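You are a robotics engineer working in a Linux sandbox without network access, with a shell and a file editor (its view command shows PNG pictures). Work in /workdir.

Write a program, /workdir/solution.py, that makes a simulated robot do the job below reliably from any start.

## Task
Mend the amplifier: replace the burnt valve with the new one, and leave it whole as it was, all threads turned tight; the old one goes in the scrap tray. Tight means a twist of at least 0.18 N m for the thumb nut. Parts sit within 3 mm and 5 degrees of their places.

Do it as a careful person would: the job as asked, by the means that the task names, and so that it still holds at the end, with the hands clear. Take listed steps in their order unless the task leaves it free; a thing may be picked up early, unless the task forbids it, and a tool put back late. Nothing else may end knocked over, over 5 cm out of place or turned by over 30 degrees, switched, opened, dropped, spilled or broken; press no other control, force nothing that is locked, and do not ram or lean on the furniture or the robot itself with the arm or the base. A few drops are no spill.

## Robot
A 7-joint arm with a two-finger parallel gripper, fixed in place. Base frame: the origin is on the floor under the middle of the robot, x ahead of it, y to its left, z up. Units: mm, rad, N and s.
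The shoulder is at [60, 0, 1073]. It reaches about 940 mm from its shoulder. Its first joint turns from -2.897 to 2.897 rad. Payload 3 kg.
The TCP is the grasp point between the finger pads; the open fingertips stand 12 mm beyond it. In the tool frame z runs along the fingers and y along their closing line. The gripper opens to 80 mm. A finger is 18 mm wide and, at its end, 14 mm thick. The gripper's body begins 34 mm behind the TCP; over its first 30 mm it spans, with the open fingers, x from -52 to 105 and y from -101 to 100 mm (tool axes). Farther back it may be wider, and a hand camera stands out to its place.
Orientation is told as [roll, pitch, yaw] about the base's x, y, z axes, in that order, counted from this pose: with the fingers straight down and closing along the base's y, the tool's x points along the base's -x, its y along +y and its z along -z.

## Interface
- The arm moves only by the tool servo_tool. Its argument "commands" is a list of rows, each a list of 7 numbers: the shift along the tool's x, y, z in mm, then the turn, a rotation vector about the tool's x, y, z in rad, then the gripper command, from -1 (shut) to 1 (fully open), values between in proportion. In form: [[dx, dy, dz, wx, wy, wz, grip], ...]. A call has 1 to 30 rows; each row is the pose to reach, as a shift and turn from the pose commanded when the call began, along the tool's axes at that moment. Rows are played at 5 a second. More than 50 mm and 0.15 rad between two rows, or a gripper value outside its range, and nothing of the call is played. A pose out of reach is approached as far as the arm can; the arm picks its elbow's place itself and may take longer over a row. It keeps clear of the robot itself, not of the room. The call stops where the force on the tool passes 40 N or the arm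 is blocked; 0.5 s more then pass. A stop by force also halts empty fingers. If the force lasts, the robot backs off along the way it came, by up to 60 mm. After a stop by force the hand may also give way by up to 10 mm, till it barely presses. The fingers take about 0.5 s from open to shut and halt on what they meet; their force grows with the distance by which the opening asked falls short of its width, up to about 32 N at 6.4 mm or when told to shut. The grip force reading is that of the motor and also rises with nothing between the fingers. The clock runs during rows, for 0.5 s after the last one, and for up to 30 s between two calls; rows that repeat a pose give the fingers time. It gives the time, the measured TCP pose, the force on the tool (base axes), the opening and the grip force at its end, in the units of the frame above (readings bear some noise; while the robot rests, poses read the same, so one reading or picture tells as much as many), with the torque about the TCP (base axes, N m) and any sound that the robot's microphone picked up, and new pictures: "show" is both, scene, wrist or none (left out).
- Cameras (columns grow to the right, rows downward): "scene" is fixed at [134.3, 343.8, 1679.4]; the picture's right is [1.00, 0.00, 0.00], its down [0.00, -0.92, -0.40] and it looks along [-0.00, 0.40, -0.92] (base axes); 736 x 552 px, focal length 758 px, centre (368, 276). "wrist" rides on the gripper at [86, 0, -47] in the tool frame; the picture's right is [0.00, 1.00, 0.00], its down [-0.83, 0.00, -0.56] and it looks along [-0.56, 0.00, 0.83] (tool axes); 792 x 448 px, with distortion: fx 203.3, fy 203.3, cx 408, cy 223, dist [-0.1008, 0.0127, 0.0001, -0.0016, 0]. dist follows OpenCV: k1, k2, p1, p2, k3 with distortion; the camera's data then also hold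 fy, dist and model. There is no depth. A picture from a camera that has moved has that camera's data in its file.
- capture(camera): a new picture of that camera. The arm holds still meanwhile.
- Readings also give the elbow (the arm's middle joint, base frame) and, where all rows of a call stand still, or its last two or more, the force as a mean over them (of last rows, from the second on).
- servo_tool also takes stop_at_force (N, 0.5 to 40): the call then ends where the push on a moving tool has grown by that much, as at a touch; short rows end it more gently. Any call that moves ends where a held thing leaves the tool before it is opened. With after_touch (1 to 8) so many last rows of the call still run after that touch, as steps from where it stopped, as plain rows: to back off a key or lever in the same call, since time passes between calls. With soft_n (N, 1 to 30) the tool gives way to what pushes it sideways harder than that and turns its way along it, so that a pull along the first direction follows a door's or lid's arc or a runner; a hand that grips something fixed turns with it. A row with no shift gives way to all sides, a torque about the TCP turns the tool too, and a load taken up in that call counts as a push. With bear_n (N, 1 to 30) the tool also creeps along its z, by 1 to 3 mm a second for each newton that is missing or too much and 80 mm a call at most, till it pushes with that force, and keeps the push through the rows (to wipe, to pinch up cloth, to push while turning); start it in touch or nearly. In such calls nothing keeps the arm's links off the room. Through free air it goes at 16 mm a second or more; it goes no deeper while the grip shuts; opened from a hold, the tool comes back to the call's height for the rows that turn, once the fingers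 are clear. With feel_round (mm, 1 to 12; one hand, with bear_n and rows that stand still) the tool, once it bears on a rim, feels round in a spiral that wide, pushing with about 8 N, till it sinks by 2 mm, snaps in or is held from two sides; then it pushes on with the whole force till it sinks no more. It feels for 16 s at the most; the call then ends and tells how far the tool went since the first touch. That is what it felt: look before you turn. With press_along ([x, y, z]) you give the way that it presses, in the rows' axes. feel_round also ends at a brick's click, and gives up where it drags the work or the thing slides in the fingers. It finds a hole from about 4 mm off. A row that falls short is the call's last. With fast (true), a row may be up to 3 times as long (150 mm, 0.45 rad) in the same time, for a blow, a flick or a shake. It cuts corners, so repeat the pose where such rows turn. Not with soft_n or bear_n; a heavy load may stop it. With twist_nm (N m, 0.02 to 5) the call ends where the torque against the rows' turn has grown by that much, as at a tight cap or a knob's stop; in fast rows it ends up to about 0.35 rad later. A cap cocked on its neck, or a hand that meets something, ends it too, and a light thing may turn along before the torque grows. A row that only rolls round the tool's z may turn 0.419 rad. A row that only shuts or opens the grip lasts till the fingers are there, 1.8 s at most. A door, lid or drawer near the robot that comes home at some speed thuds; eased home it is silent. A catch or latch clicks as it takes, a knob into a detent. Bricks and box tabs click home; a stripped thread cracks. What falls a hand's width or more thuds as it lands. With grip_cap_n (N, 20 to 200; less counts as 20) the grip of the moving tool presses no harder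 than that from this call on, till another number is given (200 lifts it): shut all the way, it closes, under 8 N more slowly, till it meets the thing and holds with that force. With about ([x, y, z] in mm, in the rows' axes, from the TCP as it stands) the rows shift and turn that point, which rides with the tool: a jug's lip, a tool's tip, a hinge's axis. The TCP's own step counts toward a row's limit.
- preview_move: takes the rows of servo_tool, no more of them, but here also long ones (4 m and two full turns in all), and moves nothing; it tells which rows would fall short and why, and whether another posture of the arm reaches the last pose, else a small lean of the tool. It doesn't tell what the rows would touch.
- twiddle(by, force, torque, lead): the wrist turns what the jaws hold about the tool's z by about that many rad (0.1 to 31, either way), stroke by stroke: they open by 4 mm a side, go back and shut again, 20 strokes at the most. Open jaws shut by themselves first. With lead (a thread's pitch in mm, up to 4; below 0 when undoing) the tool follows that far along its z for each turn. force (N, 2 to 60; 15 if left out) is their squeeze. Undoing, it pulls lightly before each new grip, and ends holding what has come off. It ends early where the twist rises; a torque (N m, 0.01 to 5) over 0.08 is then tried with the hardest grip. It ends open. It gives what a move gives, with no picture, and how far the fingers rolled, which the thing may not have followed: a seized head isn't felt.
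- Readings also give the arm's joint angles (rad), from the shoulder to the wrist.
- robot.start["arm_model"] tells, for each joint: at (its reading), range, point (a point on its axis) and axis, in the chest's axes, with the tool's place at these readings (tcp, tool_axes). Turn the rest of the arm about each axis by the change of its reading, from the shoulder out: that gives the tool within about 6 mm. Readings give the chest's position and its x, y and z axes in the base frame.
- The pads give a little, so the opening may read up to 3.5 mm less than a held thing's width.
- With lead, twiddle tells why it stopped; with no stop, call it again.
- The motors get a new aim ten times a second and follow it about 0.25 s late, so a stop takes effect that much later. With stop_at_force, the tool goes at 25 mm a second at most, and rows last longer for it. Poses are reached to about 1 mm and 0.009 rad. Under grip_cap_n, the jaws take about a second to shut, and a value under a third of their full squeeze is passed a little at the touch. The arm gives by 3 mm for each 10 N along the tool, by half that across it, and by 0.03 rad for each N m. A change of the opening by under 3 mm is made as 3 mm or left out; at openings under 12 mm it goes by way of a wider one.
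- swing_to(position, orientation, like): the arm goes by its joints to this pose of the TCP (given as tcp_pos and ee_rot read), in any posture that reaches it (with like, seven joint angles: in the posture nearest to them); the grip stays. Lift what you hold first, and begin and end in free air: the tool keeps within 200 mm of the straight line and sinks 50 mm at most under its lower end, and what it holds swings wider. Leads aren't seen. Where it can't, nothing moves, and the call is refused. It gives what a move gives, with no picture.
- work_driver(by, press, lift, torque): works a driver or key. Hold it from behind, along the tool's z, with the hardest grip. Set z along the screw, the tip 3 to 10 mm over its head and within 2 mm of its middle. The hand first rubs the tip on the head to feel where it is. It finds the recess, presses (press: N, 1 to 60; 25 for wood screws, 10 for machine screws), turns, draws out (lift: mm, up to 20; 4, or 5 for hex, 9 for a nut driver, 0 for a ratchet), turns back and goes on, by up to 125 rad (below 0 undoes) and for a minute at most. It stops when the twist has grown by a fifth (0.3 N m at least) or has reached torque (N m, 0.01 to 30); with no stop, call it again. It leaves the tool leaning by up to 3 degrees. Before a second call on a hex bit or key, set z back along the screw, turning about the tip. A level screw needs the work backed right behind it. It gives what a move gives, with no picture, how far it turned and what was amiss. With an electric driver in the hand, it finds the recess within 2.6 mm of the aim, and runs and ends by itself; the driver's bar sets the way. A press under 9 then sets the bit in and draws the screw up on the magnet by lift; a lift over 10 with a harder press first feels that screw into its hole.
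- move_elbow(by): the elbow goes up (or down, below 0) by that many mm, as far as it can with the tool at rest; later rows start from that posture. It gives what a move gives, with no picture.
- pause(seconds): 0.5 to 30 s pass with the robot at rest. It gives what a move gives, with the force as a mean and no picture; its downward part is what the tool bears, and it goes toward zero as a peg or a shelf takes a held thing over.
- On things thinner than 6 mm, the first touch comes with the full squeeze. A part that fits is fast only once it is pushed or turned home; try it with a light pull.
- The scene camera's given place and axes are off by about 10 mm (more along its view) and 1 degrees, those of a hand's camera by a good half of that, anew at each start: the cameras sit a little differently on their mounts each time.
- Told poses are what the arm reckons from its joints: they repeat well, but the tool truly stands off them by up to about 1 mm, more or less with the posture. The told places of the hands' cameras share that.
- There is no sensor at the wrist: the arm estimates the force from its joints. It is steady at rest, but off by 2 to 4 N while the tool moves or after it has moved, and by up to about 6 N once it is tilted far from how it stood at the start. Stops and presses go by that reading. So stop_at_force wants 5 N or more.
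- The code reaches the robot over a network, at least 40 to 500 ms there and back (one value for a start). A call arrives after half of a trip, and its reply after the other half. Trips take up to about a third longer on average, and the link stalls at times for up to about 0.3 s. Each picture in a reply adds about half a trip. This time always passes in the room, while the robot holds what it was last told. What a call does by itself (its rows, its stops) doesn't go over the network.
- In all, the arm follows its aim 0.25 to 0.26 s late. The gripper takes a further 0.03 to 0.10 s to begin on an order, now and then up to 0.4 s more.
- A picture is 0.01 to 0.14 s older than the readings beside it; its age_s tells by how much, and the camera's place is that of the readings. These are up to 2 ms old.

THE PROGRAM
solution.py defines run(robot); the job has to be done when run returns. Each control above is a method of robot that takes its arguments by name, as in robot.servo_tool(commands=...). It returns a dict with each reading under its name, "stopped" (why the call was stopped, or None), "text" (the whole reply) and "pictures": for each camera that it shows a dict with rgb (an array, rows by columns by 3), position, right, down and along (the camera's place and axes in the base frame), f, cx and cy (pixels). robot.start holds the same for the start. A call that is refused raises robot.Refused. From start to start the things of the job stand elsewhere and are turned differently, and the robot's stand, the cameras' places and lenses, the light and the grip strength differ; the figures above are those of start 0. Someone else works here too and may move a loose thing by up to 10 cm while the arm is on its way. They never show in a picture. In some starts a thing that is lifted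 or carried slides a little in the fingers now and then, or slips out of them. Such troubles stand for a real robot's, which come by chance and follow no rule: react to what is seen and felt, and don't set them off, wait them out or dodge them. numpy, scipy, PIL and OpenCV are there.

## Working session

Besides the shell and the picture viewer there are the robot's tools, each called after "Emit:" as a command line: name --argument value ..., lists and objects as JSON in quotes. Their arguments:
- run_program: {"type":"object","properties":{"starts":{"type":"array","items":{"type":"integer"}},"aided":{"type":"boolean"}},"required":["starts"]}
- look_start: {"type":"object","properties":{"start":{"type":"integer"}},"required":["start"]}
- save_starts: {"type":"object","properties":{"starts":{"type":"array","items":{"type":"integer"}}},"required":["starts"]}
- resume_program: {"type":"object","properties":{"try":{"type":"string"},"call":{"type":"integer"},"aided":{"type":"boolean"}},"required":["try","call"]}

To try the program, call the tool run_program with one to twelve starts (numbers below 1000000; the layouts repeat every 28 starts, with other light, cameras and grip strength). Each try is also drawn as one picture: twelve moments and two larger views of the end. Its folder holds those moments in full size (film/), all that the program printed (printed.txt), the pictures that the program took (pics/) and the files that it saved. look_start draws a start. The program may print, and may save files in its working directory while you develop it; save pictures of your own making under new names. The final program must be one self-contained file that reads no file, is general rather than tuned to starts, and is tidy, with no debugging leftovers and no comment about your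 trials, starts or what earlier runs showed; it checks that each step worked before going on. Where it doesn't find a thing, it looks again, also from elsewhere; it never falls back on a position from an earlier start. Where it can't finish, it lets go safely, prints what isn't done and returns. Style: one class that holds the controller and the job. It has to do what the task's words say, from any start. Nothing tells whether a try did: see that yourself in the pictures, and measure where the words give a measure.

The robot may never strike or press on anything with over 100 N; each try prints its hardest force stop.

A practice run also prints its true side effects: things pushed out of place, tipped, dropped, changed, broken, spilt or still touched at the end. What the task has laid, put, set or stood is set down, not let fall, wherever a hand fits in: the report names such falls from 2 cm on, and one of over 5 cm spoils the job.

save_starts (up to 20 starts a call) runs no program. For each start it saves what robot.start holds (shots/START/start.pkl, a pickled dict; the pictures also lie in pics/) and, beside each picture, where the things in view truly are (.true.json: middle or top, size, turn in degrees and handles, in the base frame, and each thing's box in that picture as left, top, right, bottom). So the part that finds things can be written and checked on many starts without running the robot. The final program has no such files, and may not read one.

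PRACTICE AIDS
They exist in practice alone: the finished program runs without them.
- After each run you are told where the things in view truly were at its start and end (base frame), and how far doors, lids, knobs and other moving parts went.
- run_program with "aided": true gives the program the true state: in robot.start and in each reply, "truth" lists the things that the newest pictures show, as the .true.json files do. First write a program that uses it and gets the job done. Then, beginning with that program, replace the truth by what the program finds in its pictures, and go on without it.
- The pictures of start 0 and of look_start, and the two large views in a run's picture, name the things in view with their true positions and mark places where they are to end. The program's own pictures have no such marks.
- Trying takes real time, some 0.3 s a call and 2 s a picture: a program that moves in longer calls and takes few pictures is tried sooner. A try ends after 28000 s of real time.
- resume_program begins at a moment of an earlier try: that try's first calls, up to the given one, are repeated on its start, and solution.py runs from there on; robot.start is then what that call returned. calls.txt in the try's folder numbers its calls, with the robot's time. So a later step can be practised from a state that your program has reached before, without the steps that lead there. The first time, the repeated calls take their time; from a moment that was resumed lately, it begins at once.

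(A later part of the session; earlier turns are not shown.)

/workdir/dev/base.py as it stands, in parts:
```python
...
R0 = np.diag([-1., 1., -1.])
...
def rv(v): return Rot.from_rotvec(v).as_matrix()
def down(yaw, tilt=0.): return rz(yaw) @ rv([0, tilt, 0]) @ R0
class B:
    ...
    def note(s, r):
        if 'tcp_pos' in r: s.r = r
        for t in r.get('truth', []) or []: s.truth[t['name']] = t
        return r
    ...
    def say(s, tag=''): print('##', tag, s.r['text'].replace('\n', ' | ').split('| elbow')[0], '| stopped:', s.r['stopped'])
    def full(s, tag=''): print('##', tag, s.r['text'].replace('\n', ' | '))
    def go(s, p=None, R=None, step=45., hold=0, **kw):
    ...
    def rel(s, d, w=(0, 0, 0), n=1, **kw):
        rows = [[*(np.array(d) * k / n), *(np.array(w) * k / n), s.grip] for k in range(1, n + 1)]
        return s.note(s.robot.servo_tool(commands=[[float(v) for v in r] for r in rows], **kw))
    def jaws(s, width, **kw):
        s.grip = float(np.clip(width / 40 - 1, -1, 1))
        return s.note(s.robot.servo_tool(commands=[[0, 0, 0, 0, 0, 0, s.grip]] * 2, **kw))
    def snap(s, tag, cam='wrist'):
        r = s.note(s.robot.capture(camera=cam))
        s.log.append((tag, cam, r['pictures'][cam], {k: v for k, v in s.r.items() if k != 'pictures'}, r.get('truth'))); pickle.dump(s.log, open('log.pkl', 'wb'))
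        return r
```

Emit:
run_program --starts '[0]' --aided true

```text
start 0: the program ran to its end; ended at 25 s after 16 calls; force stops 0; side effects: none; picture: runs/004_start0/film.png
truly, at the start (base frame, mm): valve cage middle [40.0, 706.0, 844.0], turned 0.0 degrees; rectifier middle [4.0, 706.0, 828.0], turned 0.0 degrees; new valve middle [122.0, 600.0, 755.0], turned -27.0 degrees; thumb nut middle [40.0, 706.0, 898.0], turned 0.0 degrees; burnt valve middle [76.0, 706.0, 833.0], turned 0.0 degrees; scrap top [295.0, 753.0, 744.0], turned 0.0 degrees; valve holder middle [260.0, 608.0, 749.0], turned 0.0 degrees; machine head middle [527.0, 579.0, 764.0], turned -8.0 degrees
truly, at the end (base frame, mm): valve cage middle [40.0, 706.0, 844.0], turned 0.0 degrees; new valve middle [122.0, 600.0, 755.0], turned -27.0 degrees; thumb nut middle [40.0, 706.0, 898.0], turned 0.0 degrees; burnt valve middle [76.0, 706.0, 833.0], turned 0.0 degrees; scrap top [295.0, 753.0, 744.0], turned 0.0 degrees; valve holder middle [260.0, 608.0, 749.0], turned 0.0 degrees; amplifier chassis middle [40.0, 740.0, 821.0], turned 0.0 degrees; scrap tray middle [295.0, 753.0, 755.0], turned 0.0 degrees; leaflet middle [177.0, 962.0, 873.0], turned -2.0 degrees; machine head middle [527.0, 579.0, 764.0], turned -8.0 degrees
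##  time: 3.2 | tcp_pos: [40.2, 645.8, 1077.6] | ee_rot: [-0.002, 0.002, 1.572] | force: [0.3, 0.0, 0.2] | moment: [0.2, -0.16, -0.03] | grip_width: 80.1 | grasp_force: 0.1 | joint angles: [1.344, 0.309, 0.295, 1.653, -0.096, 1.196, 0.089]  | stopped: None
##  time: 3.2 | tcp_pos: [40.2, 645.8, 1077.6] | ee_rot: [-0.002, 0.002, 1.572] | force: [0.3, 0.0, 0.2] | moment: [0.2, -0.16, -0.03] | grip_width: 80.1 | grasp_force: 0.1 | joint angles: [1.344, 0.309, 0.295, 1.653, -0.096, 1.196, 0.089] | elbow: [75.1, 172.0, 1350.0] | joints allow a turn about the tool's z of: [2.094, -3.84] | chest position: [-0.0, -0.1, 1073.0] | chest axes: [[1.0, 0.0001, 0.0], [-0.0001, 1.0, 0.0001], [0.0, -0.0001, 1.0]]
##  time: 5.7 | tcp_pos: [39.6, 706.2, 937.5] | ee_rot: [0.0, 0.0, 1.571] | force: [0.4, -0.6, 1.0] | moment: [0.13, 0.07, 0.04] | grip_width: 80.1 | grasp_force: 0.0 | joint angles: [1.412, 0.634, 0.236, 1.52, -0.164, 1.009, 0.12]  | stopped: None
##  time: 10.2 | tcp_pos: [39.5, 706.4, 938.7] | ee_rot: [0.005, 0.0, -0.002] | force: [-1.3, -1.1, 1.2] | moment: [0.22, -0.18, -0.01] | grip_width: 80.1 | grasp_force: 0.0 | joint angles: [1.634, 0.616, -0.042, 1.525, 0.03, 0.997, 1.585]  | stopped: None
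##  time: 13.9 | tcp_pos: [122.8, 599.5, 956.0] | ee_rot: [0.002, 0.001, 1.103] | force: [-1.8, -0.3, 0.7] | moment: [0.28, -0.25, -0.05] | grip_width: 80.1 | grasp_force: 0.0 | joint angles: [1.353, 0.297, 0.12, 1.988, -0.044, 0.86, 0.393]  | stopped: None
##  time: 15.8 | tcp_pos: [122.1, 599.6, 793.9] | ee_rot: [0.0, 0.005, 1.098] | force: [-0.4, 0.2, 1.4] | moment: [0.03, -0.08, 0.09] | grip_width: 80.1 | grasp_force: 0.1 | joint angles: [1.388, 0.602, 0.079, 1.997, -0.082, 0.55, 0.424]  | stopped: None
##  time: 23.5 | tcp_pos: [121.5, 600.3, 955.6] | ee_rot: [0.0, 0.002, -0.936] | force: [0.4, -0.9, -0.1] | moment: [0.18, -0.04, -0.03] | grip_width: 80.1 | grasp_force: 0.1 | joint angles: [2.361, 0.496, -0.972, 1.965, 0.508, 0.944, 2.072]  | stopped: None
##  time: 24.6 | tcp_pos: [123.5, 599.7, 934.8] | ee_rot: [0.0, 0.0, -0.937] | force: [1.1, 0.3, 2.4] | moment: [0.03, -0.09, -0.03] | grip_width: 80.1 | grasp_force: 0.0 | joint angles: [2.332, 0.525, -0.937, 1.977, 0.538, 0.908, 2.049]  | stopped: None
```

```bash
cd /workdir; ls runs/004_start0 runs/004_start0/pics; cat runs/004_start0/calls.txt | cut -c1-200 | head -5; cat > dev/mont.py <<'EOF'
import sys,cv2,numpy as np
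# usage: mont.py out cols scale file[:x0,y0,x1,y1] ...
out,cols,sc=sys.argv[1],int(sys.argv[2]),float(sys.argv[3])
ims=[]
for a in sys.argv[4:]:
    f,*c=a.split(':'); im=cv2.imread(f)
    if c:
        x0,y0,x1,y1=map(int,c[0].split(',')); im=im[y0:y1,x0:x1]
    ims.append(cv2.resize(im,None,fx=sc,fy=sc,interpolation=cv2.INTER_CUBIC if sc>1 else cv2.INTER_AREA))
h=max(i.shape[0] for i in ims); w=max(i.shape[1] for i in ims)
rows=-(-len(ims)//cols); m=np.zeros((rows*h,cols*w,3),np.uint8)
for k,im in enumerate(ims): m[k//cols*h:k//cols*h+im.shape[0],k%cols*w:k%cols*w+im.shape[1]]=im
cv2.imwrite(out,m)
EOF
python3 dev/mont.py v/a.jpg 2 1 $(ls runs/004_start0/pics/*.png | grep -v 000_ | head -6)
```

```text
runs/004_start0:
calls.txt
film
film.png
log.pkl
pics
printed.txt
solution.py

runs/004_start0/pics:
000_scene.json
000_scene.png
000_wrist.json
000_wrist.png
002_wrist.json
002_wrist.png
005_wrist.json
005_wrist.png
006_scene.json
006_scene.png
008_wrist.json
008_wrist.png
009_scene.json
009_scene.png
012_wrist.json
012_wrist.png
019_wrist.json
019_wrist.png
1 3.2 s servo_tool
2 3.6 s capture
3 5.7 s servo_tool
4 6.1 s capture
5 6.8 s capture
```

View /workdir/v/a.jpg

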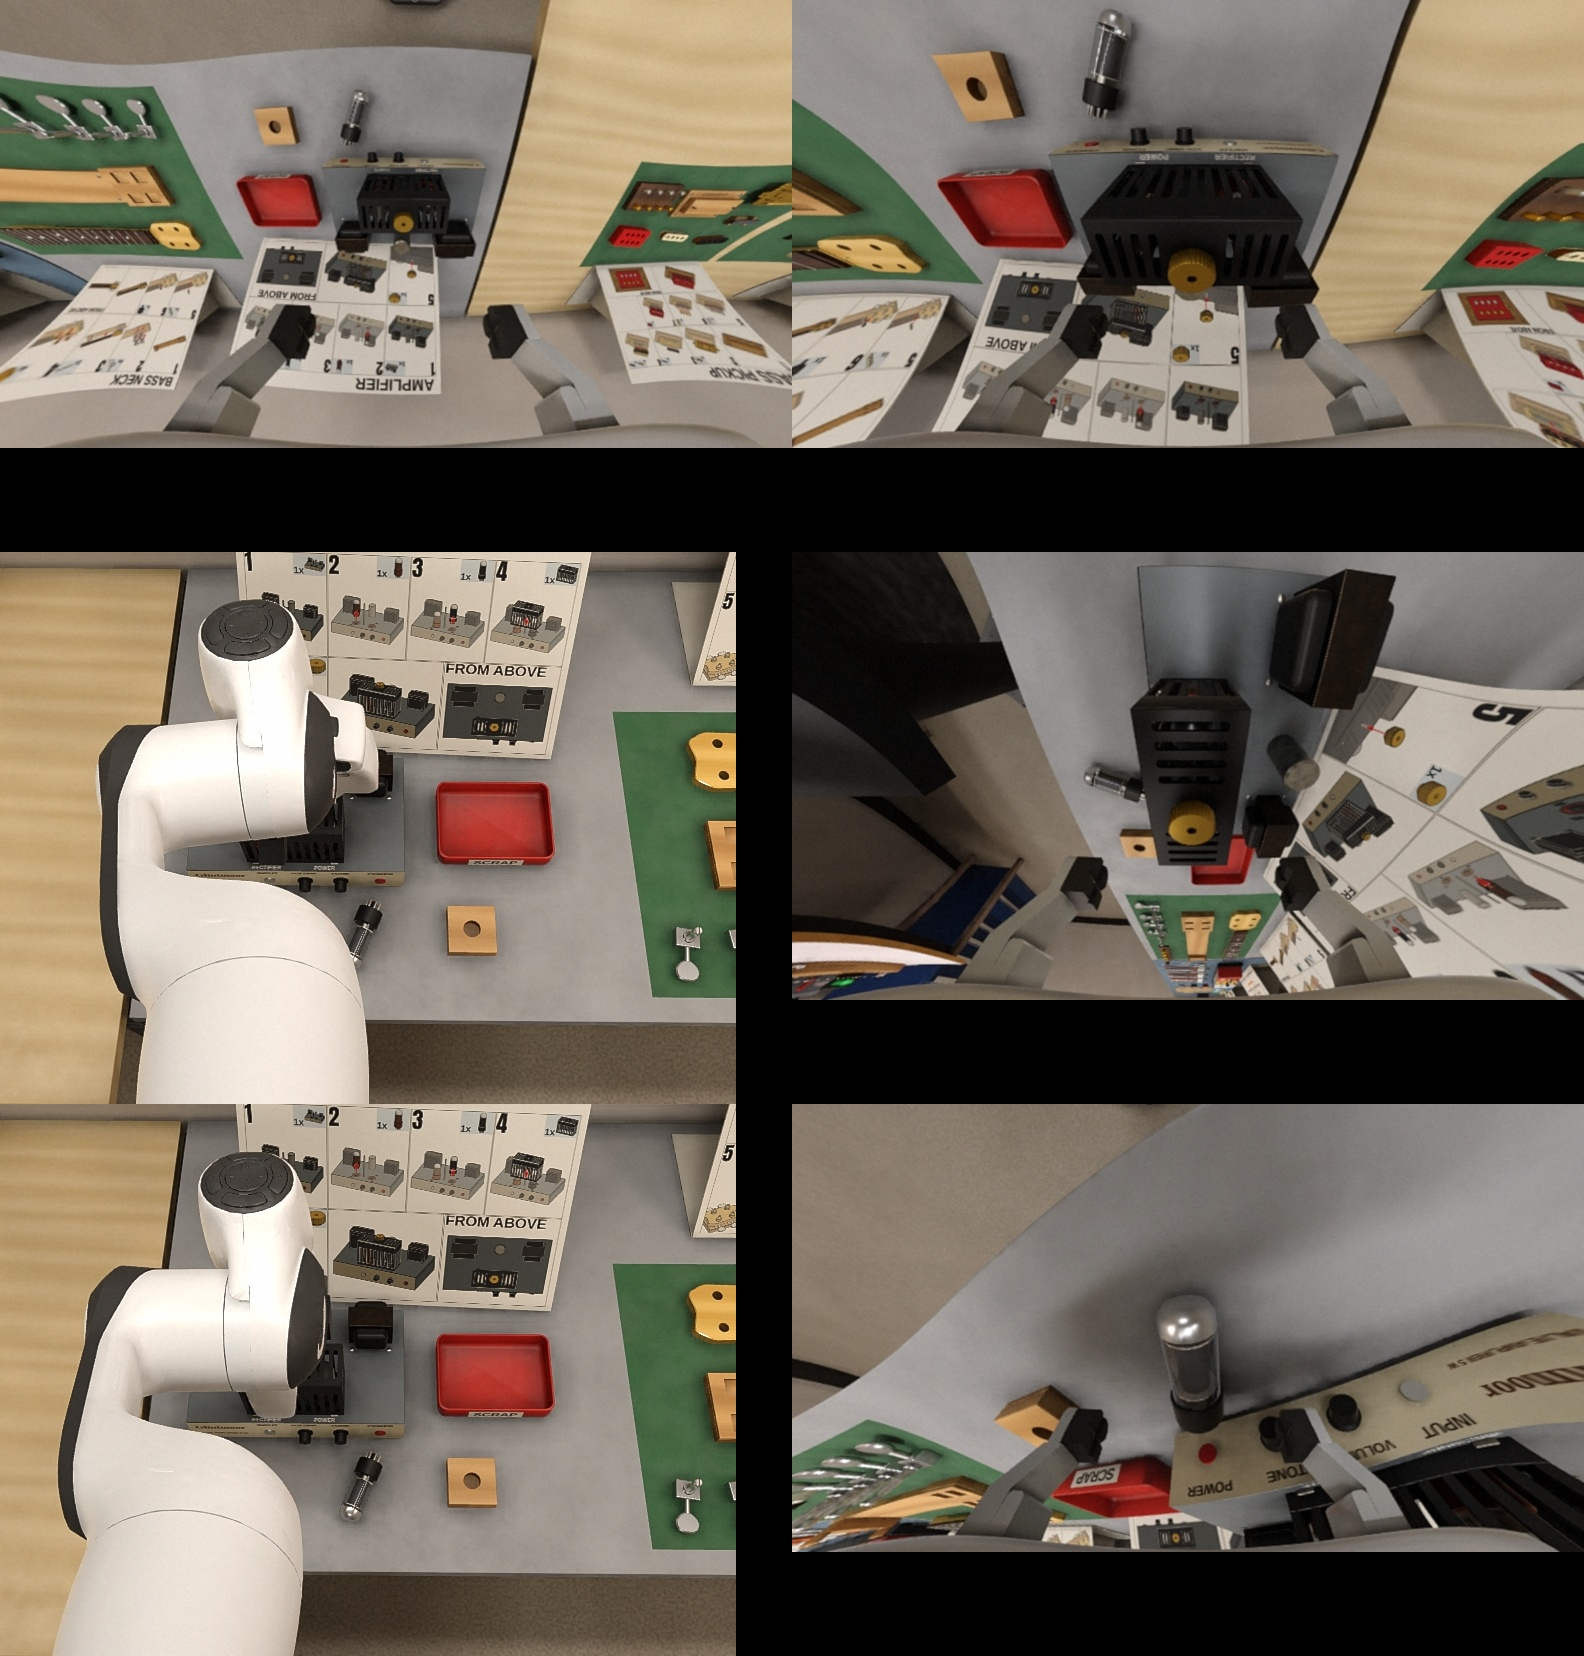

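```bash
cd /workdir; cat > dev/e2.py <<'EOF'
def run(robot):
    b = B(robot)
    nut = np.array(b.truth['thumb nut']['centre'])
    R = down(np.pi/2*0.7)
    b.go(nut + [0, 0, 100], R); b.go(nut + [0, 0, 40], R); b.jaws(45)
    b.go(nut + [0, 0, 8], R, stop_at_force=8); b.say(); b.go(nut + [0, 0, 6.5], R); b.say(); b.snap('a')
    for k in range(4):
        b.note(robot.twiddle(by=-12.5, force=20, lead=-1.0, torque=0.5)); b.full(); print({k: v for k, v in b.r.items() if k not in ('text', 'truth', 'pictures')}.keys())
        b.snap('t'); print(b.truth['thumb nut'])
        if b.r['grip_width'] < 27: break
EOF
cat dev/base.py dev/e2.py > solution.py
```

```text
(no output)
```

Emit:
run_program --starts '[0]' --aided true

```text
start 0: the program ran to its end; ended at 237 s after 14 calls; force stops 0; side effects: va nut is still touched; picture: runs/005_start0/film.png
truly, at the start (base frame, mm): valve cage middle [40.0, 706.0, 844.0], turned 0.0 degrees; rectifier middle [4.0, 706.0, 828.0], turned 0.0 degrees; new valve middle [122.0, 600.0, 755.0], turned -27.0 degrees; thumb nut middle [40.0, 706.0, 898.0], turned 0.0 degrees; burnt valve middle [76.0, 706.0, 833.0], turned 0.0 degrees; scrap top [295.0, 753.0, 744.0], turned 0.0 degrees; valve holder middle [260.0, 608.0, 749.0], turned 0.0 degrees; machine head middle [527.0, 579.0, 764.0], turned -8.0 degrees
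truly, at the end (base frame, mm): valve cage middle [40.0, 706.0, 844.0], turned 0.0 degrees; rectifier middle [4.0, 706.0, 828.0], turned 0.0 degrees; new valve middle [122.0, 600.0, 755.0], turned -27.0 degrees; thumb nut middle [40.0, 706.0, 908.0], turned -169.0 degrees; burnt valve middle [76.0, 706.0, 833.0], turned 0.0 degrees; scrap top [295.0, 753.0, 744.0], turned 0.0 degrees; amplifier chassis middle [40.0, 740.0, 821.0], turned 0.0 degrees; valve holder middle [260.0, 608.0, 749.0], turned 0.0 degrees; leaflet middle [177.0, 962.0, 873.0], turned -2.0 degrees; scrap tray middle [295.0, 753.0, 755.0], turned 0.0 degrees
'thumb nut', 'centre': [40.0, 706.0, 900.0], 'size': [25.0, 25.0, 16.0], 'yaw': -2.0, 'tilt': 0, 'foot_top_z': [892.0, 908.0]}
##  time: 119.9 | tcp_pos: [40.2, 706.1, 908.0] | ee_rot: [0.005, 0.008, -2.164] | force: [0.6, -0.1, -0.1] | mean force: [0.62, -0.18, -0.12] | moment: [0.17, -0.22, -0.01] | grip_width: 38.8 | grasp_force: 0.1 | joint angles: [1.016, 0.826, 0.768, 1.51, -0.637, 1.061, -2.18] | elbow: [154.9, 262.0, 1244.0] | chest position: [-0.0, 0.0, 1073.0] | chest axes: [[1.0, 0.0, 0.0], [0.0, 1.0, 0.0], [0.0, 0.0, 1.0]] | fingers rolled: -12.497 | strokes: 5
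dict_keys(['stopped', 'time', 'tcp_pos', 'ee_rot', 'force', 'mean force', 'moment', 'grip_width', 'grasp_force', 'joint angles', 'elbow', 'chest position', 'chest axes', 'fingers rolled', 'strokes'])
{'name': 'thumb nut', 'centre': [40.0, 706.0, 901.0], 'size': [25.0, 25.0, 16.0], 'yaw': -4.0, 'tilt': 0, 'foot_top_z': [893.0, 909.0]}
##  time: 179.8 | tcp_pos: [39.9, 705.9, 910.9] | ee_rot: [-0.007, 0.024, -2.225] | force: [0.1, 0.8, 2.9] | mean force: [-0.01, 0.8, 2.94] | moment: [-0.06, -0.13, -0.06] | grip_width: 38.8 | grasp_force: 0.0 | joint angles: [1.009, 0.81, 0.766, 1.532, -0.637, 1.035, -2.115] | elbow: [155.1, 259.1, 1247.9] | chest position: [-0.0, 0.0, 1073.0] | chest axes: [[1.0, 0.0, 0.0], [0.0, 1.0, 0.0], [0.0, 0.0, 1.0]] | fingers rolled: -12.497 | strokes: 5
dict_keys(['stopped', 'time', 'tcp_pos', 'ee_rot', 'force', 'mean force', 'moment', 'grip_width', 'grasp_force', 'joint angles', 'elbow', 'chest position', 'chest axes', 'fingers rolled', 'strokes'])
{'name': 'thumb nut', 'centre': [40.0, 706.0, 903.0], 'size': [25.0, 25.0, 16.0], 'yaw': -8.0, 'tilt': 0, 'foot_top_z': [895.0, 911.0]}
##  time: 236.1 | tcp_pos: [40.2, 705.1, 918.1] | ee_rot: [0.03, 0.011, -0.998] | force: [1.4, -0.7, 0.9] | moment: [0.2, 0.19, -0.05] | grip_width: 25.2 | grasp_force: 18.1 | joint angles: [0.899, 0.895, 0.946, 1.52, -0.805, 1.119, -3.266] | elbow: [180.1, 257.9, 1232.9] | chest position: [-0.0, 0.0, 1073.0] | chest axes: [[1.0, 0.0, 0.0], [0.0, 1.0, 0.0], [0.0, 0.0, 1.0]] | fingers rolled: -10.647 | strokes: 6 | stopped: it has come off its thread and is still held
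dict_keys(['stopped', 'time', 'tcp_pos', 'ee_rot', 'force', 'moment', 'grip_width', 'grasp_force', 'joint angles', 'elbow', 'chest position', 'chest axes', 'fingers rolled', 'strokes'])
{'name': 'thumb nut', 'centre': [40.0, 706.0, 908.0], 'size': [25.0, 25.0, 16.0], 'yaw': -169.0, 'tilt': 3, 'foot_top_z': [899.0, 917.0]}
```

```bash
cd /workdir; cut -c1-420 runs/005_start0/printed.txt | head -5; cat runs/005_start0/calls.txt
```

```text
##  time: 7.6 | tcp_pos: [39.4, 706.1, 906.1] | ee_rot: [0.0, 0.0, 1.096] | force: [-0.1, -0.5, 2.1] | moment: [0.16, -0.23, 0.19] | grip_width: 45.1 | grasp_force: 0.0 | joint angles: [1.407, 0.677, 0.241, 1.534, -0.183, 0.955, 0.606]  | stopped: None
##  time: 8.7 | tcp_pos: [40.6, 706.2, 904.1] | ee_rot: [0.0, 0.0, 1.105] | force: [-0.1, 0.4, 1.9] | moment: [-0.09, -0.25, 0.22] | grip_width: 45.1 | grasp_force: 0.1 | joint angles: [1.403, 0.679, 0.241, 1.534, -0.185, 0.951, 0.595]  | stopped: None
##  time: 60.3 | tcp_pos: [39.9, 705.5, 906.2] | ee_rot: [0.009, 0.003, -2.107] | force: [1.1, -1.3, 1.2] | mean force: [1.14, -1.31, 1.25] | moment: [0.19, 0.14, 0.09] | grip_width: 38.8 | grasp_force: 0.0 | joint angles: [1.012, 0.834, 0.777, 1.506, -0.646, 1.072, -2.234] | elbow: [155.9, 263.0, 1241.1] | chest position: [-0.0, 0.0, 1073.0] | chest axes: [[1.0, 0.0, 0.0], [0.0, 1.0, 0.0], [0.0, 0.0, 1.0]] | fingers
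dict_keys(['stopped', 'time', 'tcp_pos', 'ee_rot', 'force', 'mean force', 'moment', 'grip_width', 'grasp_force', 'joint angles', 'elbow', 'chest position', 'chest axes', 'fingers rolled', 'strokes'])
{'name': 'thumb nut', 'centre': [40.0, 706.0, 900.0], 'size': [25.0, 25.0, 16.0], 'yaw': -2.0, 'tilt': 0, 'foot_top_z': [892.0, 908.0]}
1 2.6 s servo_tool
2 4.0 s servo_tool
3 5.5 s servo_tool
4 7.6 s servo_tool
5 8.7 s servo_tool
6 9.1 s capture
7 60.3 s twiddle
8 60.7 s capture
9 119.9 s twiddle
10 120.3 s capture
11 179.8 s twiddle
12 180.3 s capture
13 236.1 s twiddle
14 236.6 s capture
```

View /workdir/runs/005_start0/film.png

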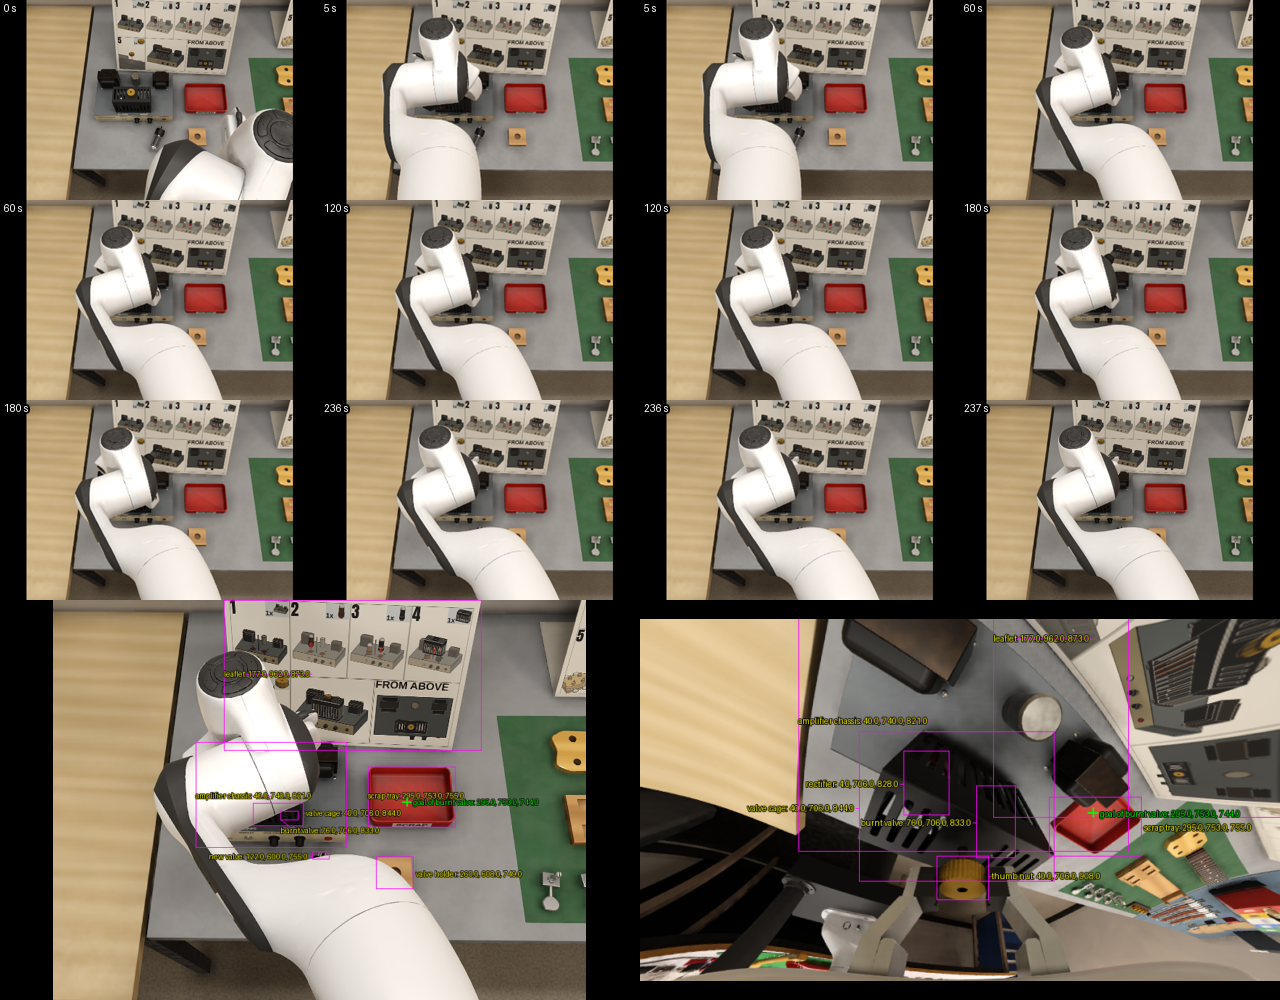

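```bash
cd /workdir; cat > dev/e3.py <<'EOF'
def run(robot):
    b = B(robot); b.grip = -1
    b.jaws(0); b.say()
    R = down(0.6)
    b.go(b.p + [0, 0, 60]); b.go(None, down(-0.2)); b.go(None, R); b.snap('nut in hand'); b.say(); print(b.truth['thumb nut'])
    b.go([10, 570, 970], R); b.go([10, 570, 775], R); b.go([10, 570, 750], R, stop_at_force=6); b.say(); print(b.truth['thumb nut'])
    b.jaws(45); b.go([10, 570, 800], R); b.snap('nut'); print(b.truth['thumb nut'])
    R = down(0)
    b.go([10, 570, 960], R); b.jaws(80); b.go([40, 706, 940], R); b.snap('stud')
    b.go([40, 706, 875], R, stop_at_force=6); b.say(); b.jaws(0); b.say(); b.snap('cage')
    b.go([40, 706, 895], R, step=10); b.say(); b.go([40, 706, 1000], R); b.say(); b.snap('cage up'); print(b.truth['valve cage'])
    b.go([170, 800, 1000], R); b.say()
    b.go([200, 520, 1000], R); b.go([200, 520, 840], R); b.go([200, 520, 810], R, stop_at_force=6); b.say(); b.jaws(80); b.go([200, 520, 960], R); b.snap('cage down');  print(b.truth['valve cage'])
    R = down(np.pi/2)
    b.go([76, 706, 960], R); b.snap('open1'); b.go([76, 706, 925], R); b.snap('open2')
EOF
sed -i 's/b.go(\[170, 800, 1000\], R); b.say()/pass/' dev/e3.py
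cat dev/base.py dev/e3.py > solution.py
```

```text
(no output)
```

Emit:
resume_program --try "005_start0" --call 13 --aided true

```text
start 0: the program ran to its end; ended at 270 s after 31 calls; force stops 0; side effects: none; picture: runs/006_start0/film.png
truly, at the start (base frame, mm): valve cage middle [40.0, 706.0, 844.0], turned 0.0 degrees; rectifier middle [4.0, 706.0, 828.0], turned 0.0 degrees; new valve middle [122.0, 600.0, 755.0], turned -27.0 degrees; thumb nut middle [40.0, 706.0, 898.0], turned 0.0 degrees; burnt valve middle [76.0, 706.0, 833.0], turned 0.0 degrees; scrap top [295.0, 753.0, 744.0], turned 0.0 degrees; valve holder middle [260.0, 608.0, 749.0], turned 0.0 degrees; machine head middle [527.0, 579.0, 764.0], turned -8.0 degrees
truly, at the end (base frame, mm): valve cage middle [40.0, 706.0, 844.0], turned 0.0 degrees; rectifier middle [4.0, 706.0, 828.0], turned 0.0 degrees; new valve middle [122.0, 600.0, 755.0], turned -27.0 degrees; thumb nut middle [-48.0, 591.0, 753.0], turned -141.0 degrees; burnt valve middle [76.0, 706.0, 833.0], turned 0.0 degrees; scrap top [295.0, 753.0, 744.0], turned 0.0 degrees; amplifier chassis middle [40.0, 740.0, 821.0], turned 0.0 degrees; valve holder middle [260.0, 608.0, 749.0], turned 0.0 degrees; leaflet middle [177.0, 962.0, 873.0], turned -2.0 degrees; scrap tray middle [295.0, 753.0, 755.0], turned 0.0 degrees
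_pos: [40.7, 705.2, 977.8] | ee_rot: [0.009, -0.002, -0.47] | force: [1.7, -0.7, 0.3] | moment: [0.35, 0.21, 0.03] | grip_width: 25.2 | grasp_force: 31.4 | joint angles: [0.752, 1.501, 1.749, 1.408, -1.538, 1.756, -3.644]  | stopped: None
{'name': 'thumb nut', 'centre': [40.0, 706.0, 968.0], 'size': [25.0, 25.0, 16.0], 'yaw': -138.0, 'tilt': 1, 'foot_top_z': [959.0, 976.0]}
##  time: 246.0 | tcp_pos: [40.0, 700.4, 976.8] | ee_rot: [0.016, 0.002, -0.461] | force: [2.5, 0.6, 0.5] | moment: [0.2, 0.16, 0.12] | grip_width: 25.2 | grasp_force: 31.3 | joint angles: [0.738, 1.548, 1.792, 1.447, -1.588, 1.785, -3.637]  | stopped: None
{'name': 'thumb nut', 'centre': [40.0, 701.0, 967.0], 'size': [25.0, 25.0, 16.0], 'yaw': -138.0, 'tilt': 2, 'foot_top_z': [958.0, 975.0]}
{'name': 'thumb nut', 'centre': [-48.0, 591.0, 753.0], 'size': [25.0, 25.0, 16.0], 'yaw': -141.0, 'tilt': 90, 'foot_top_z': [736.0, 771.0]}
##  time: 254.7 | tcp_pos: [37.8, 688.4, 975.0] | ee_rot: [0.014, 0.0, -0.433] | force: [1.3, 1.3, 1.3] | moment: [0.04, 0.1, 0.06] | grip_width: 80.1 | grasp_force: 0.1 | joint angles: [0.696, 1.503, 1.745, 1.506, -1.525, 1.742, -3.639]  | stopped: None
##  time: 256.4 | tcp_pos: [37.8, 688.4, 975.0] | ee_rot: [0.014, 0.0, -0.433] | force: [1.3, 1.3, 1.2] | mean force: [1.28, 1.31, 1.32] | moment: [0.05, 0.11, 0.06] | grip_width: 0.0 | grasp_force: 24.8 | joint angles: [0.696, 1.503, 1.745, 1.506, -1.525, 1.742, -3.639]  | stopped: None
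##  time: 258.1 | tcp_pos: [37.8, 688.4, 975.0] | ee_rot: [0.014, 0.0, -0.433] | force: [1.3, 1.3, 1.3] | moment: [0.05, 0.1, 0.06] | grip_width: 0.0 | grasp_force: 24.7 | joint angles: [0.696, 1.503, 1.745, 1.506, -1.525, 1.742, -3.639]  | stopped: None
##  time: 259.2 | tcp_pos: [37.8, 688.4, 975.0] | ee_rot: [0.014, 0.0, -0.433] | force: [1.3, 1.3, 1.3] | moment: [0.04, 0.1, 0.07] | grip_width: 0.0 | grasp_force: 25.2 | joint angles: [0.696, 1.503, 1.745, 1.506, -1.525, 1.742, -3.639]  | stopped: None
{'name': 'valve cage', 'centre': [40.0, 706.0, 844.0], 'size': [120.0, 54.0, 92.0], 'yaw': 0.0, 'tilt': 0, 'foot_top_z': [798.0, 890.0]}
##  time: 263.0 | tcp_pos: [45.6, 682.9, 970.8] | ee_rot: [0.014, 0.0, -0.433] | force: [-0.9, -0.6, 1.3] | moment: [0.06, -0.09, 0.08] | grip_width: 0.0 | grasp_force: 25.3 | joint angles: [0.667, 1.527, 1.758, 1.539, -1.545, 1.751, -3.637]  | stopped: None
{'name': 'valve cage', 'centre': [40.0, 706.0, 844.0], 'size': [120.0, 54.0, 92.0], 'yaw': 0.0, 'tilt': 0, 'foot_top_z': [798.0, 890.0]}
```

```bash
cd /workdir; python3 - <<'EOF'
import pickle
m=pickle.load(open('shots/0/start.pkl','rb'))['arm_model']
s=open('dev/base.py').read()
s+='''
    M = %r
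    def fk(s, q):
        m = s.M; Rm = np.eye(3); t = np.zeros(3); ax = []; pt = []
        for i in range(7):
            a = np.array(m['axis'][i]); a /= np.linalg.norm(a); c = np.array(m['point'][i]) + [0, 0, 1073]
            ax.append(Rm @ a); pt.append(Rm @ c + t)
            Ri = rv(a * (q[i] - m['at'][i])); t = t + Rm @ (c - Ri @ c); Rm = Rm @ Ri
        return Rm @ (np.array(m['tcp']) + [0, 0, 1073]) + t, Rm @ np.array(m['tool_axes']).T, np.array(ax), np.array(pt)
    def ik(s, p, R, q0=None):
        lim = np.array(s.M['range']); best = None
        az = math.atan2(p[1], p[0] - 60)
        for q7 in ([-2.5, -.8, 1.] if q0 is None else [q0[6]]):
            q = np.array([az, .3, 0, 1.9, 0, .9, q7]) if q0 is None else np.array(q0, float)
            for it in range(80):
                pp, RR, ax, pt = s.fk(q)
                e = np.r_[(p - pp) / 300, Rot.from_matrix(R @ RR.T).as_rotvec()]
                J = np.vstack([np.cross(ax, pp - pt).T / 300, ax.T])
                Ji = J.T @ np.linalg.inv(J @ J.T + 1e-3 * np.eye(6))
                u = (q - lim.mean(1)) / (np.ptp(lim, axis=1) / 2)
                g = -u ** 7; g[2] -= .5 * q[2]
                dq = Ji @ e + (np.eye(7) - Ji @ J) @ g * (.3 if it < 70 else 0)
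                q = np.clip(q + dq * min(1, .4 / max(1e-9, abs(dq).max())), lim[:, 0] + .02, lim[:, 1] - .02)
            c = np.linalg.norm(e) * 100 + (u ** 8).sum()
            if best is None or c < best[0]: best = c, q
        return best[1]
    def swing(s, p, R):
        p = np.array(p, float); q = s.ik(p, R)
        s.note(s.robot.swing_to(position=p.tolist(), orientation=Rot.from_matrix(R @ R0).as_euler('xyz').tolist(), like=q.tolist()))
        print('swing', q.round(2), s.r['joint angles'], s.r['time'], (s.p - p).round(1))
''' % m
open('dev/base.py','w').write(s)
s=open('dev/e3.py').read()
s=s.replace("b.go(None, down(-0.2)); b.go(None, R)","b.swing([10, 620, 1000], R)")
open('dev/e3.py','w').write(s)
EOF
cat dev/base.py dev/e3.py > solution.py
```

```text
(no output)
```

Emit:
resume_program --try "005_start0" --call 13 --aided true

```text
start 0: the program ran to its end; ended at 287 s after 30 calls; force stops 0; side effects: none; picture: runs/007_start0/film.png
truly, at the start (base frame, mm): valve cage middle [40.0, 706.0, 844.0], turned 0.0 degrees; rectifier middle [4.0, 706.0, 828.0], turned 0.0 degrees; new valve middle [122.0, 600.0, 755.0], turned -27.0 degrees; thumb nut middle [40.0, 706.0, 898.0], turned 0.0 degrees; burnt valve middle [76.0, 706.0, 833.0], turned 0.0 degrees; scrap top [295.0, 753.0, 744.0], turned 0.0 degrees; valve holder middle [260.0, 608.0, 749.0], turned 0.0 degrees; machine head middle [527.0, 579.0, 764.0], turned -8.0 degrees
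truly, at the end (base frame, mm): valve cage middle [200.0, 521.0, 786.0], turned 0.0 degrees; rectifier middle [4.0, 706.0, 828.0], turned 0.0 degrees; new valve middle [122.0, 600.0, 755.0], turned -27.0 degrees; thumb nut middle [9.0, 569.0, 748.0], turned -77.0 degrees; burnt valve middle [76.0, 706.0, 833.0], turned 0.0 degrees; scrap top [295.0, 753.0, 744.0], turned 0.0 degrees; amplifier chassis middle [40.0, 740.0, 821.0], turned 0.0 degrees; valve holder middle [260.0, 608.0, 749.0], turned 0.0 degrees; scrap tray middle [295.0, 753.0, 755.0], turned 0.0 degrees; leaflet middle [177.0, 962.0, 873.0], turned -2.0 degrees
[25.0, 25.0, 16.0], 'yaw': -77.0, 'tilt': 1, 'foot_top_z': [982.0, 998.0]}
##  time: 252.1 | tcp_pos: [9.4, 568.9, 757.8] | ee_rot: [-0.002, 0.005, 0.602] | force: [0.8, -2.2, 1.9] | moment: [0.29, -0.01, 0.2] | grip_width: 25.2 | grasp_force: 31.2 | joint angles: [1.609, 0.623, 0.044, 2.096, -0.052, 0.428, 1.093]  | stopped: stopped in row 1: the force on the tool changed by as much as was asked; the commanded pose now lies on the row's line, as far along as the tool got
{'name': 'thumb nut', 'centre': [9.0, 569.0, 748.0], 'size': [25.0, 25.0, 16.0], 'yaw': -77.0, 'tilt': 1, 'foot_top_z': [740.0, 756.0]}
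{'name': 'thumb nut', 'centre': [9.0, 569.0, 748.0], 'size': [25.0, 25.0, 16.0], 'yaw': -77.0, 'tilt': 0, 'foot_top_z': [740.0, 756.0]}
##  time: 264.7 | tcp_pos: [40.6, 705.6, 875.2] | ee_rot: [-0.002, -0.005, 0.0] | force: [-0.4, 0.7, 2.0] | moment: [0.12, -0.12, 0.04] | grip_width: 80.1 | grasp_force: 0.1 | joint angles: [1.637, 0.707, -0.045, 1.545, 0.033, 0.892, 1.581]  | stopped: None
##  time: 266.2 | tcp_pos: [40.7, 705.4, 875.1] | ee_rot: [-0.002, -0.005, -0.002] | force: [-0.6, 1.1, 1.9] | mean force: [-0.4, 0.66, 2.18] | moment: [0.2, -0.15, 0.13] | grip_width: 53.9 | grasp_force: 31.9 | joint angles: [1.637, 0.707, -0.045, 1.546, 0.033, 0.892, 1.581]  | stopped: None
##  time: 268.4 | tcp_pos: [39.9, 706.0, 895.0] | ee_rot: [0.005, 0.004, 0.0] | force: [-0.8, 0.3, -0.7] | moment: [0.15, -0.06, -0.28] | grip_width: 53.9 | grasp_force: 31.8 | joint angles: [1.632, 0.674, -0.04, 1.548, 0.037, 0.915, 1.578]  | stopped: None
##  time: 270.0 | tcp_pos: [40.2, 706.4, 1000.2] | ee_rot: [-0.003, -0.005, 0.0] | force: [0.5, 0.1, -0.2] | moment: [0.13, 0.11, 0.13] | grip_width: 53.9 | grasp_force: 32.0 | joint angles: [1.628, 0.559, -0.037, 1.457, 0.016, 1.131, 1.592]  | stopped: None
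{'name': 'valve cage', 'centre': [40.0, 706.0, 969.0], 'size': [120.0, 54.0, 92.0], 'yaw': 0.0, 'tilt': 0, 'foot_top_z': [923.0, 1015.0]}
##  time: 276.8 | tcp_pos: [200.1, 520.2, 817.8] | ee_rot: [0.002, 0.004, 0.002] | force: [0.9, -0.8, -1.1] | moment: [0.21, -0.01, -0.01] | grip_width: 53.9 | grasp_force: 32.7 | joint angles: [1.435, 0.417, -0.119, 2.255, 0.112, 0.475, 1.225]  | stopped: stopped in row 1: the force on the tool changed by as much as was asked; the commanded pose now lies on the row's line, as far along as the tool got
{'name': 'valve cage', 'centre': [200.0, 521.0, 786.0], 'size': [120.0, 54.0, 92.0], 'yaw': 0.0, 'tilt': 0, 'foot_top_z': [740.0, 832.0]}
```

```bash
cd /workdir; head -3 runs/007_start0/printed.txt | cut -c1-300; tail -22 runs/007_start0/calls.txt | tr '\n' ';'; ls runs/007_start0/pics/*.png; python3 dev/mont.py v/a.jpg 2 1 $(ls runs/007_start0/pics/*wrist.png | tail -8)
```

```text
##  time: 237.5 | tcp_pos: [40.1, 705.0, 918.0] | ee_rot: [0.03, 0.011, -0.998] | force: [1.5, -0.5, 0.9] | mean force: [1.54, -0.56, 0.9] | moment: [0.19, 0.18, -0.05] | grip_width: 25.2 | grasp_force: 31.7 | joint angles: [0.899, 0.895, 0.946, 1.52, -0.805, 1.119, -3.266]  | stopped: None
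swing [ 1.64  0.29  0.02  1.87 -0.01  0.98  1.06] [1.597, 0.29, 0.058, 1.871, -0.016, 0.983, 1.058] 246.0 [-0.1  0.1 -0.2]
##  time: 246.0 | tcp_pos: [9.9, 620.1, 999.8] | ee_rot: [0.0, 0.003, 0.604] | force: [0.9, 0.0, 0.3] | moment: [0.23, -0.04, -0.08] | grip_width: 25.2 | grasp_force: 31.1 | joint angles: [1.597, 0.29, 0.058, 1.871, -0.016, 0.983, 1.058]  | stopped: None
22 254.7 s servo_tool;23 255.1 s capture;24 257.3 s servo_tool;25 258.8 s servo_tool;26 260.5 s servo_tool;27 260.9 s capture;28 264.7 s servo_tool;29 266.2 s servo_tool;30 266.8 s capture;31 268.4 s servo_tool;32 270.0 s servo_tool;33 270.4 s capture;34 272.9 s servo_tool;35 274.6 s servo_tool;36 276.8 s servo_tool;37 278.4 s servo_tool;38 280.1 s servo_tool;39 280.5 s capture;40 284.1 s servo_tool;41 284.5 s capture;42 285.9 s servo_tool;43 286.2 s capture;runs/007_start0/pics/024_wrist.png
runs/007_start0/pics/031_wrist.png
runs/007_start0/pics/035_wrist.png
runs/007_start0/pics/039_wrist.png
runs/007_start0/pics/042_wrist.png
runs/007_start0/pics/049_wrist.png
runs/007_start0/pics/051_wrist.png
runs/007_start0/pics/053_wrist.png
```

View /workdir/v/a.jpg

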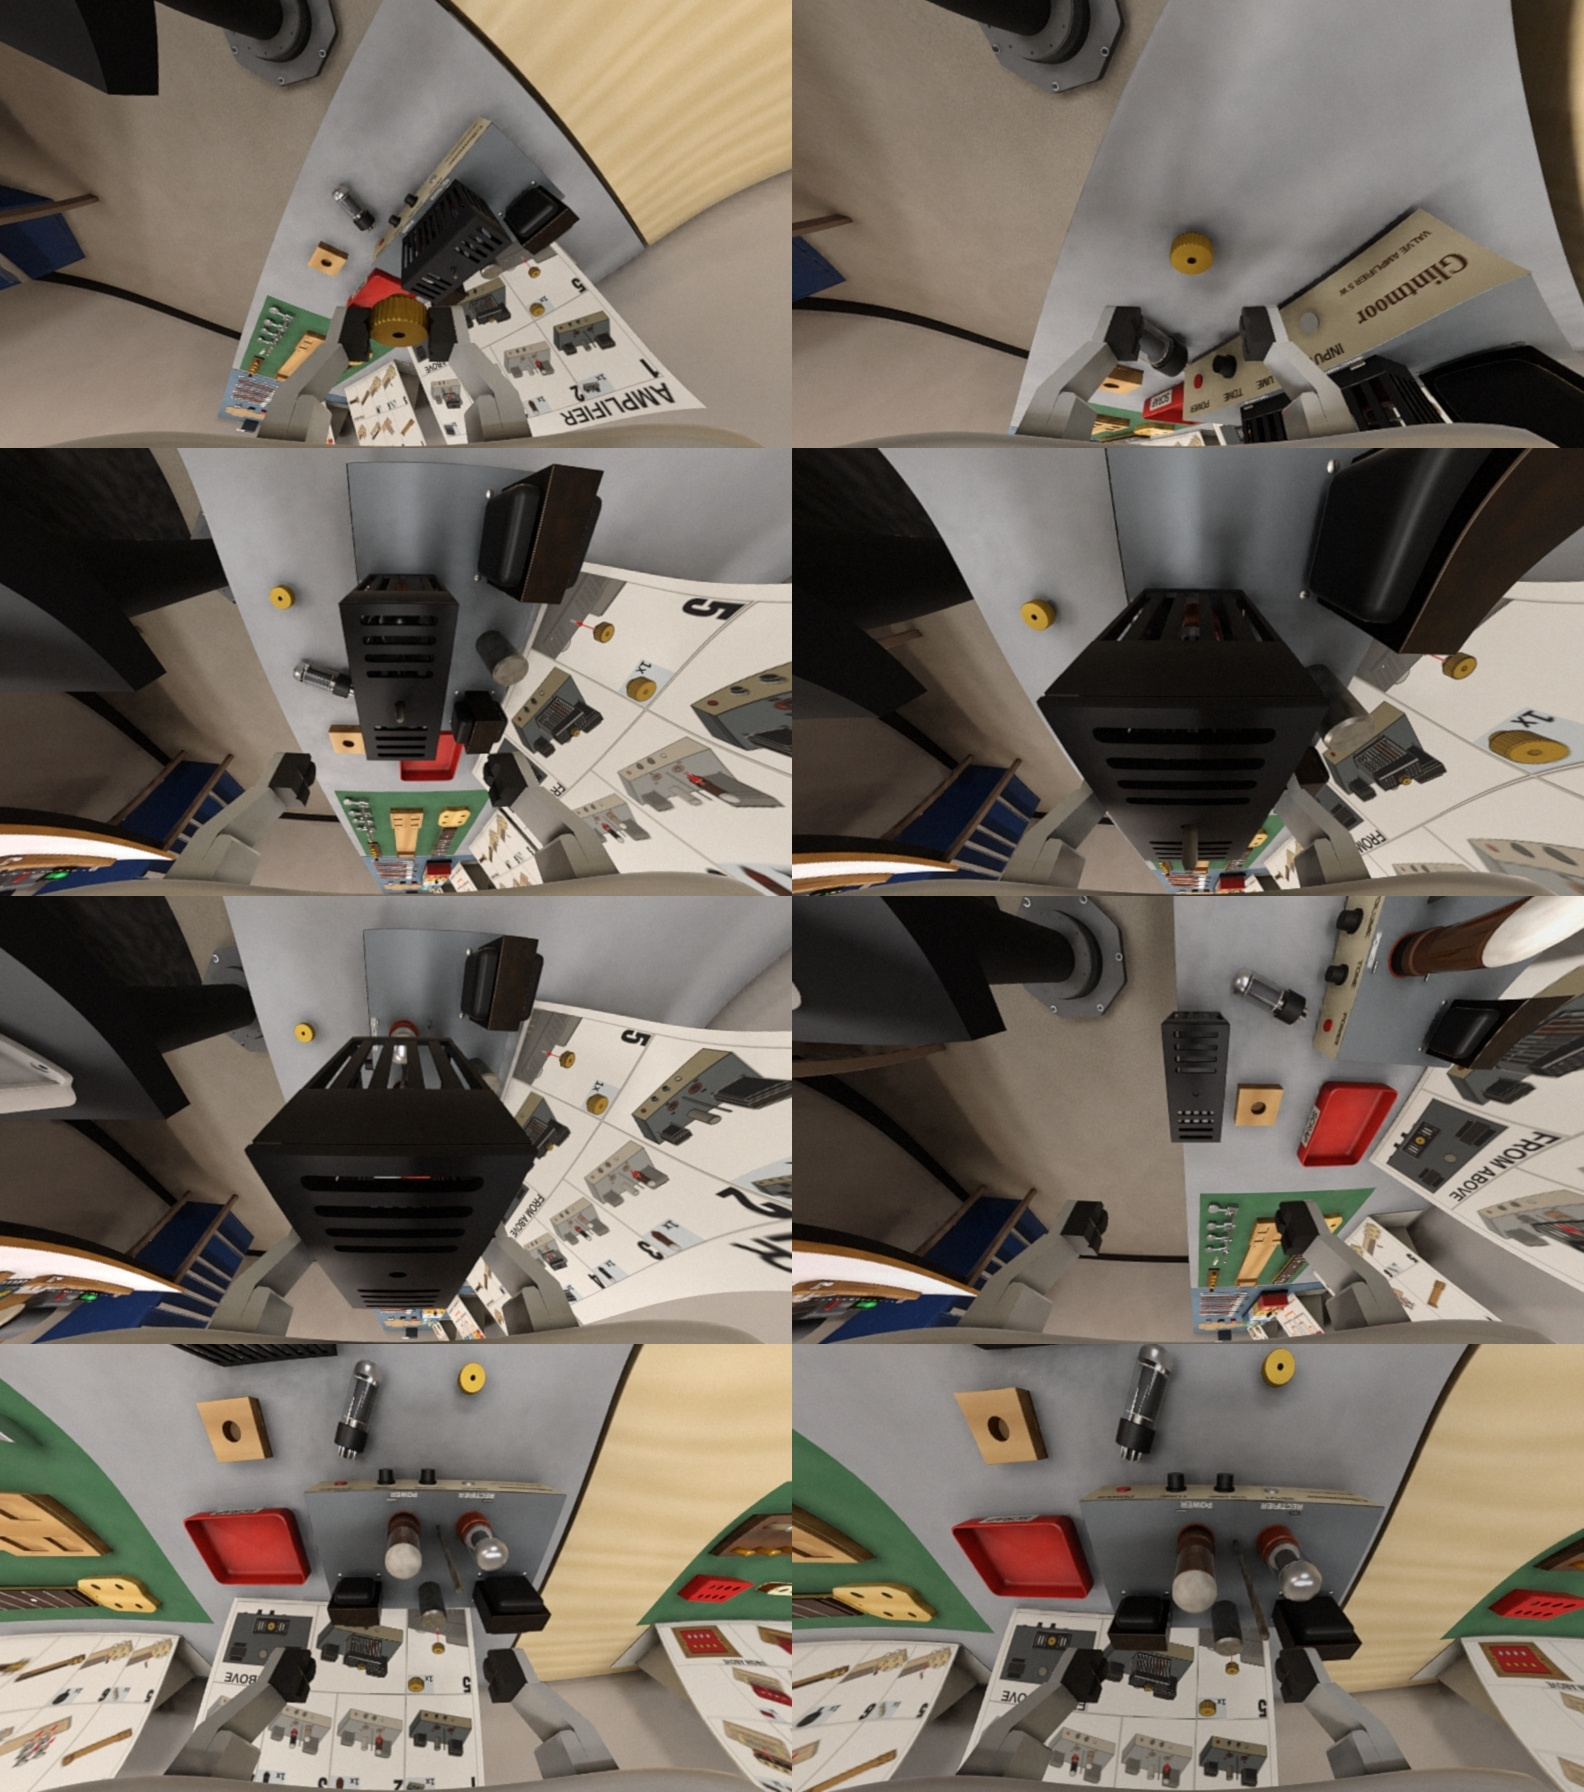

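```bash
cd /workdir; cat > dev/e4.py <<'EOF'
def run(robot):
    b = B(robot); b.grip = 1
    R = down(0); b.go([76, 706, 960]); b.go([76, 706, 960], R); b.jaws(50)
    b.go([76, 706, 890], R); b.go([76, 706, 852], R, step=5, stop_at_force=6); b.say(); b.snap('pre')
    b.jaws(0); b.say()
    for k in range(8):
        b.rel([0, 0, -2], n=2); b.say(k)
    b.go([76, 706, 1000], R); b.snap('in hand'); print(b.truth['burnt valve'])
    b.go([295, 730, 1000], R); b.go([295, 730, 840], R); b.go([295, 730, 800], R, step=5, stop_at_force=6); b.say(); b.snap('tray'); print(b.truth['burnt valve'])
    b.jaws(60); b.go([295, 730, 1000], R);  b.snap('tray2'); print(b.truth['burnt valve'])
    b.jaws(80)
    R = down(np.pi/2)
    b.go([76, 730, 1000], R); b.go([76, 760, 925], R); b.snap('socket')
    b.go([90, 680, 925], down(2.6)); b.go([100, 680, 860], stop_at_force=6); b.say(); b.snap('socket2')
EOF
cat dev/base.py dev/e4.py > solution.py
```

```text
(no output)
```

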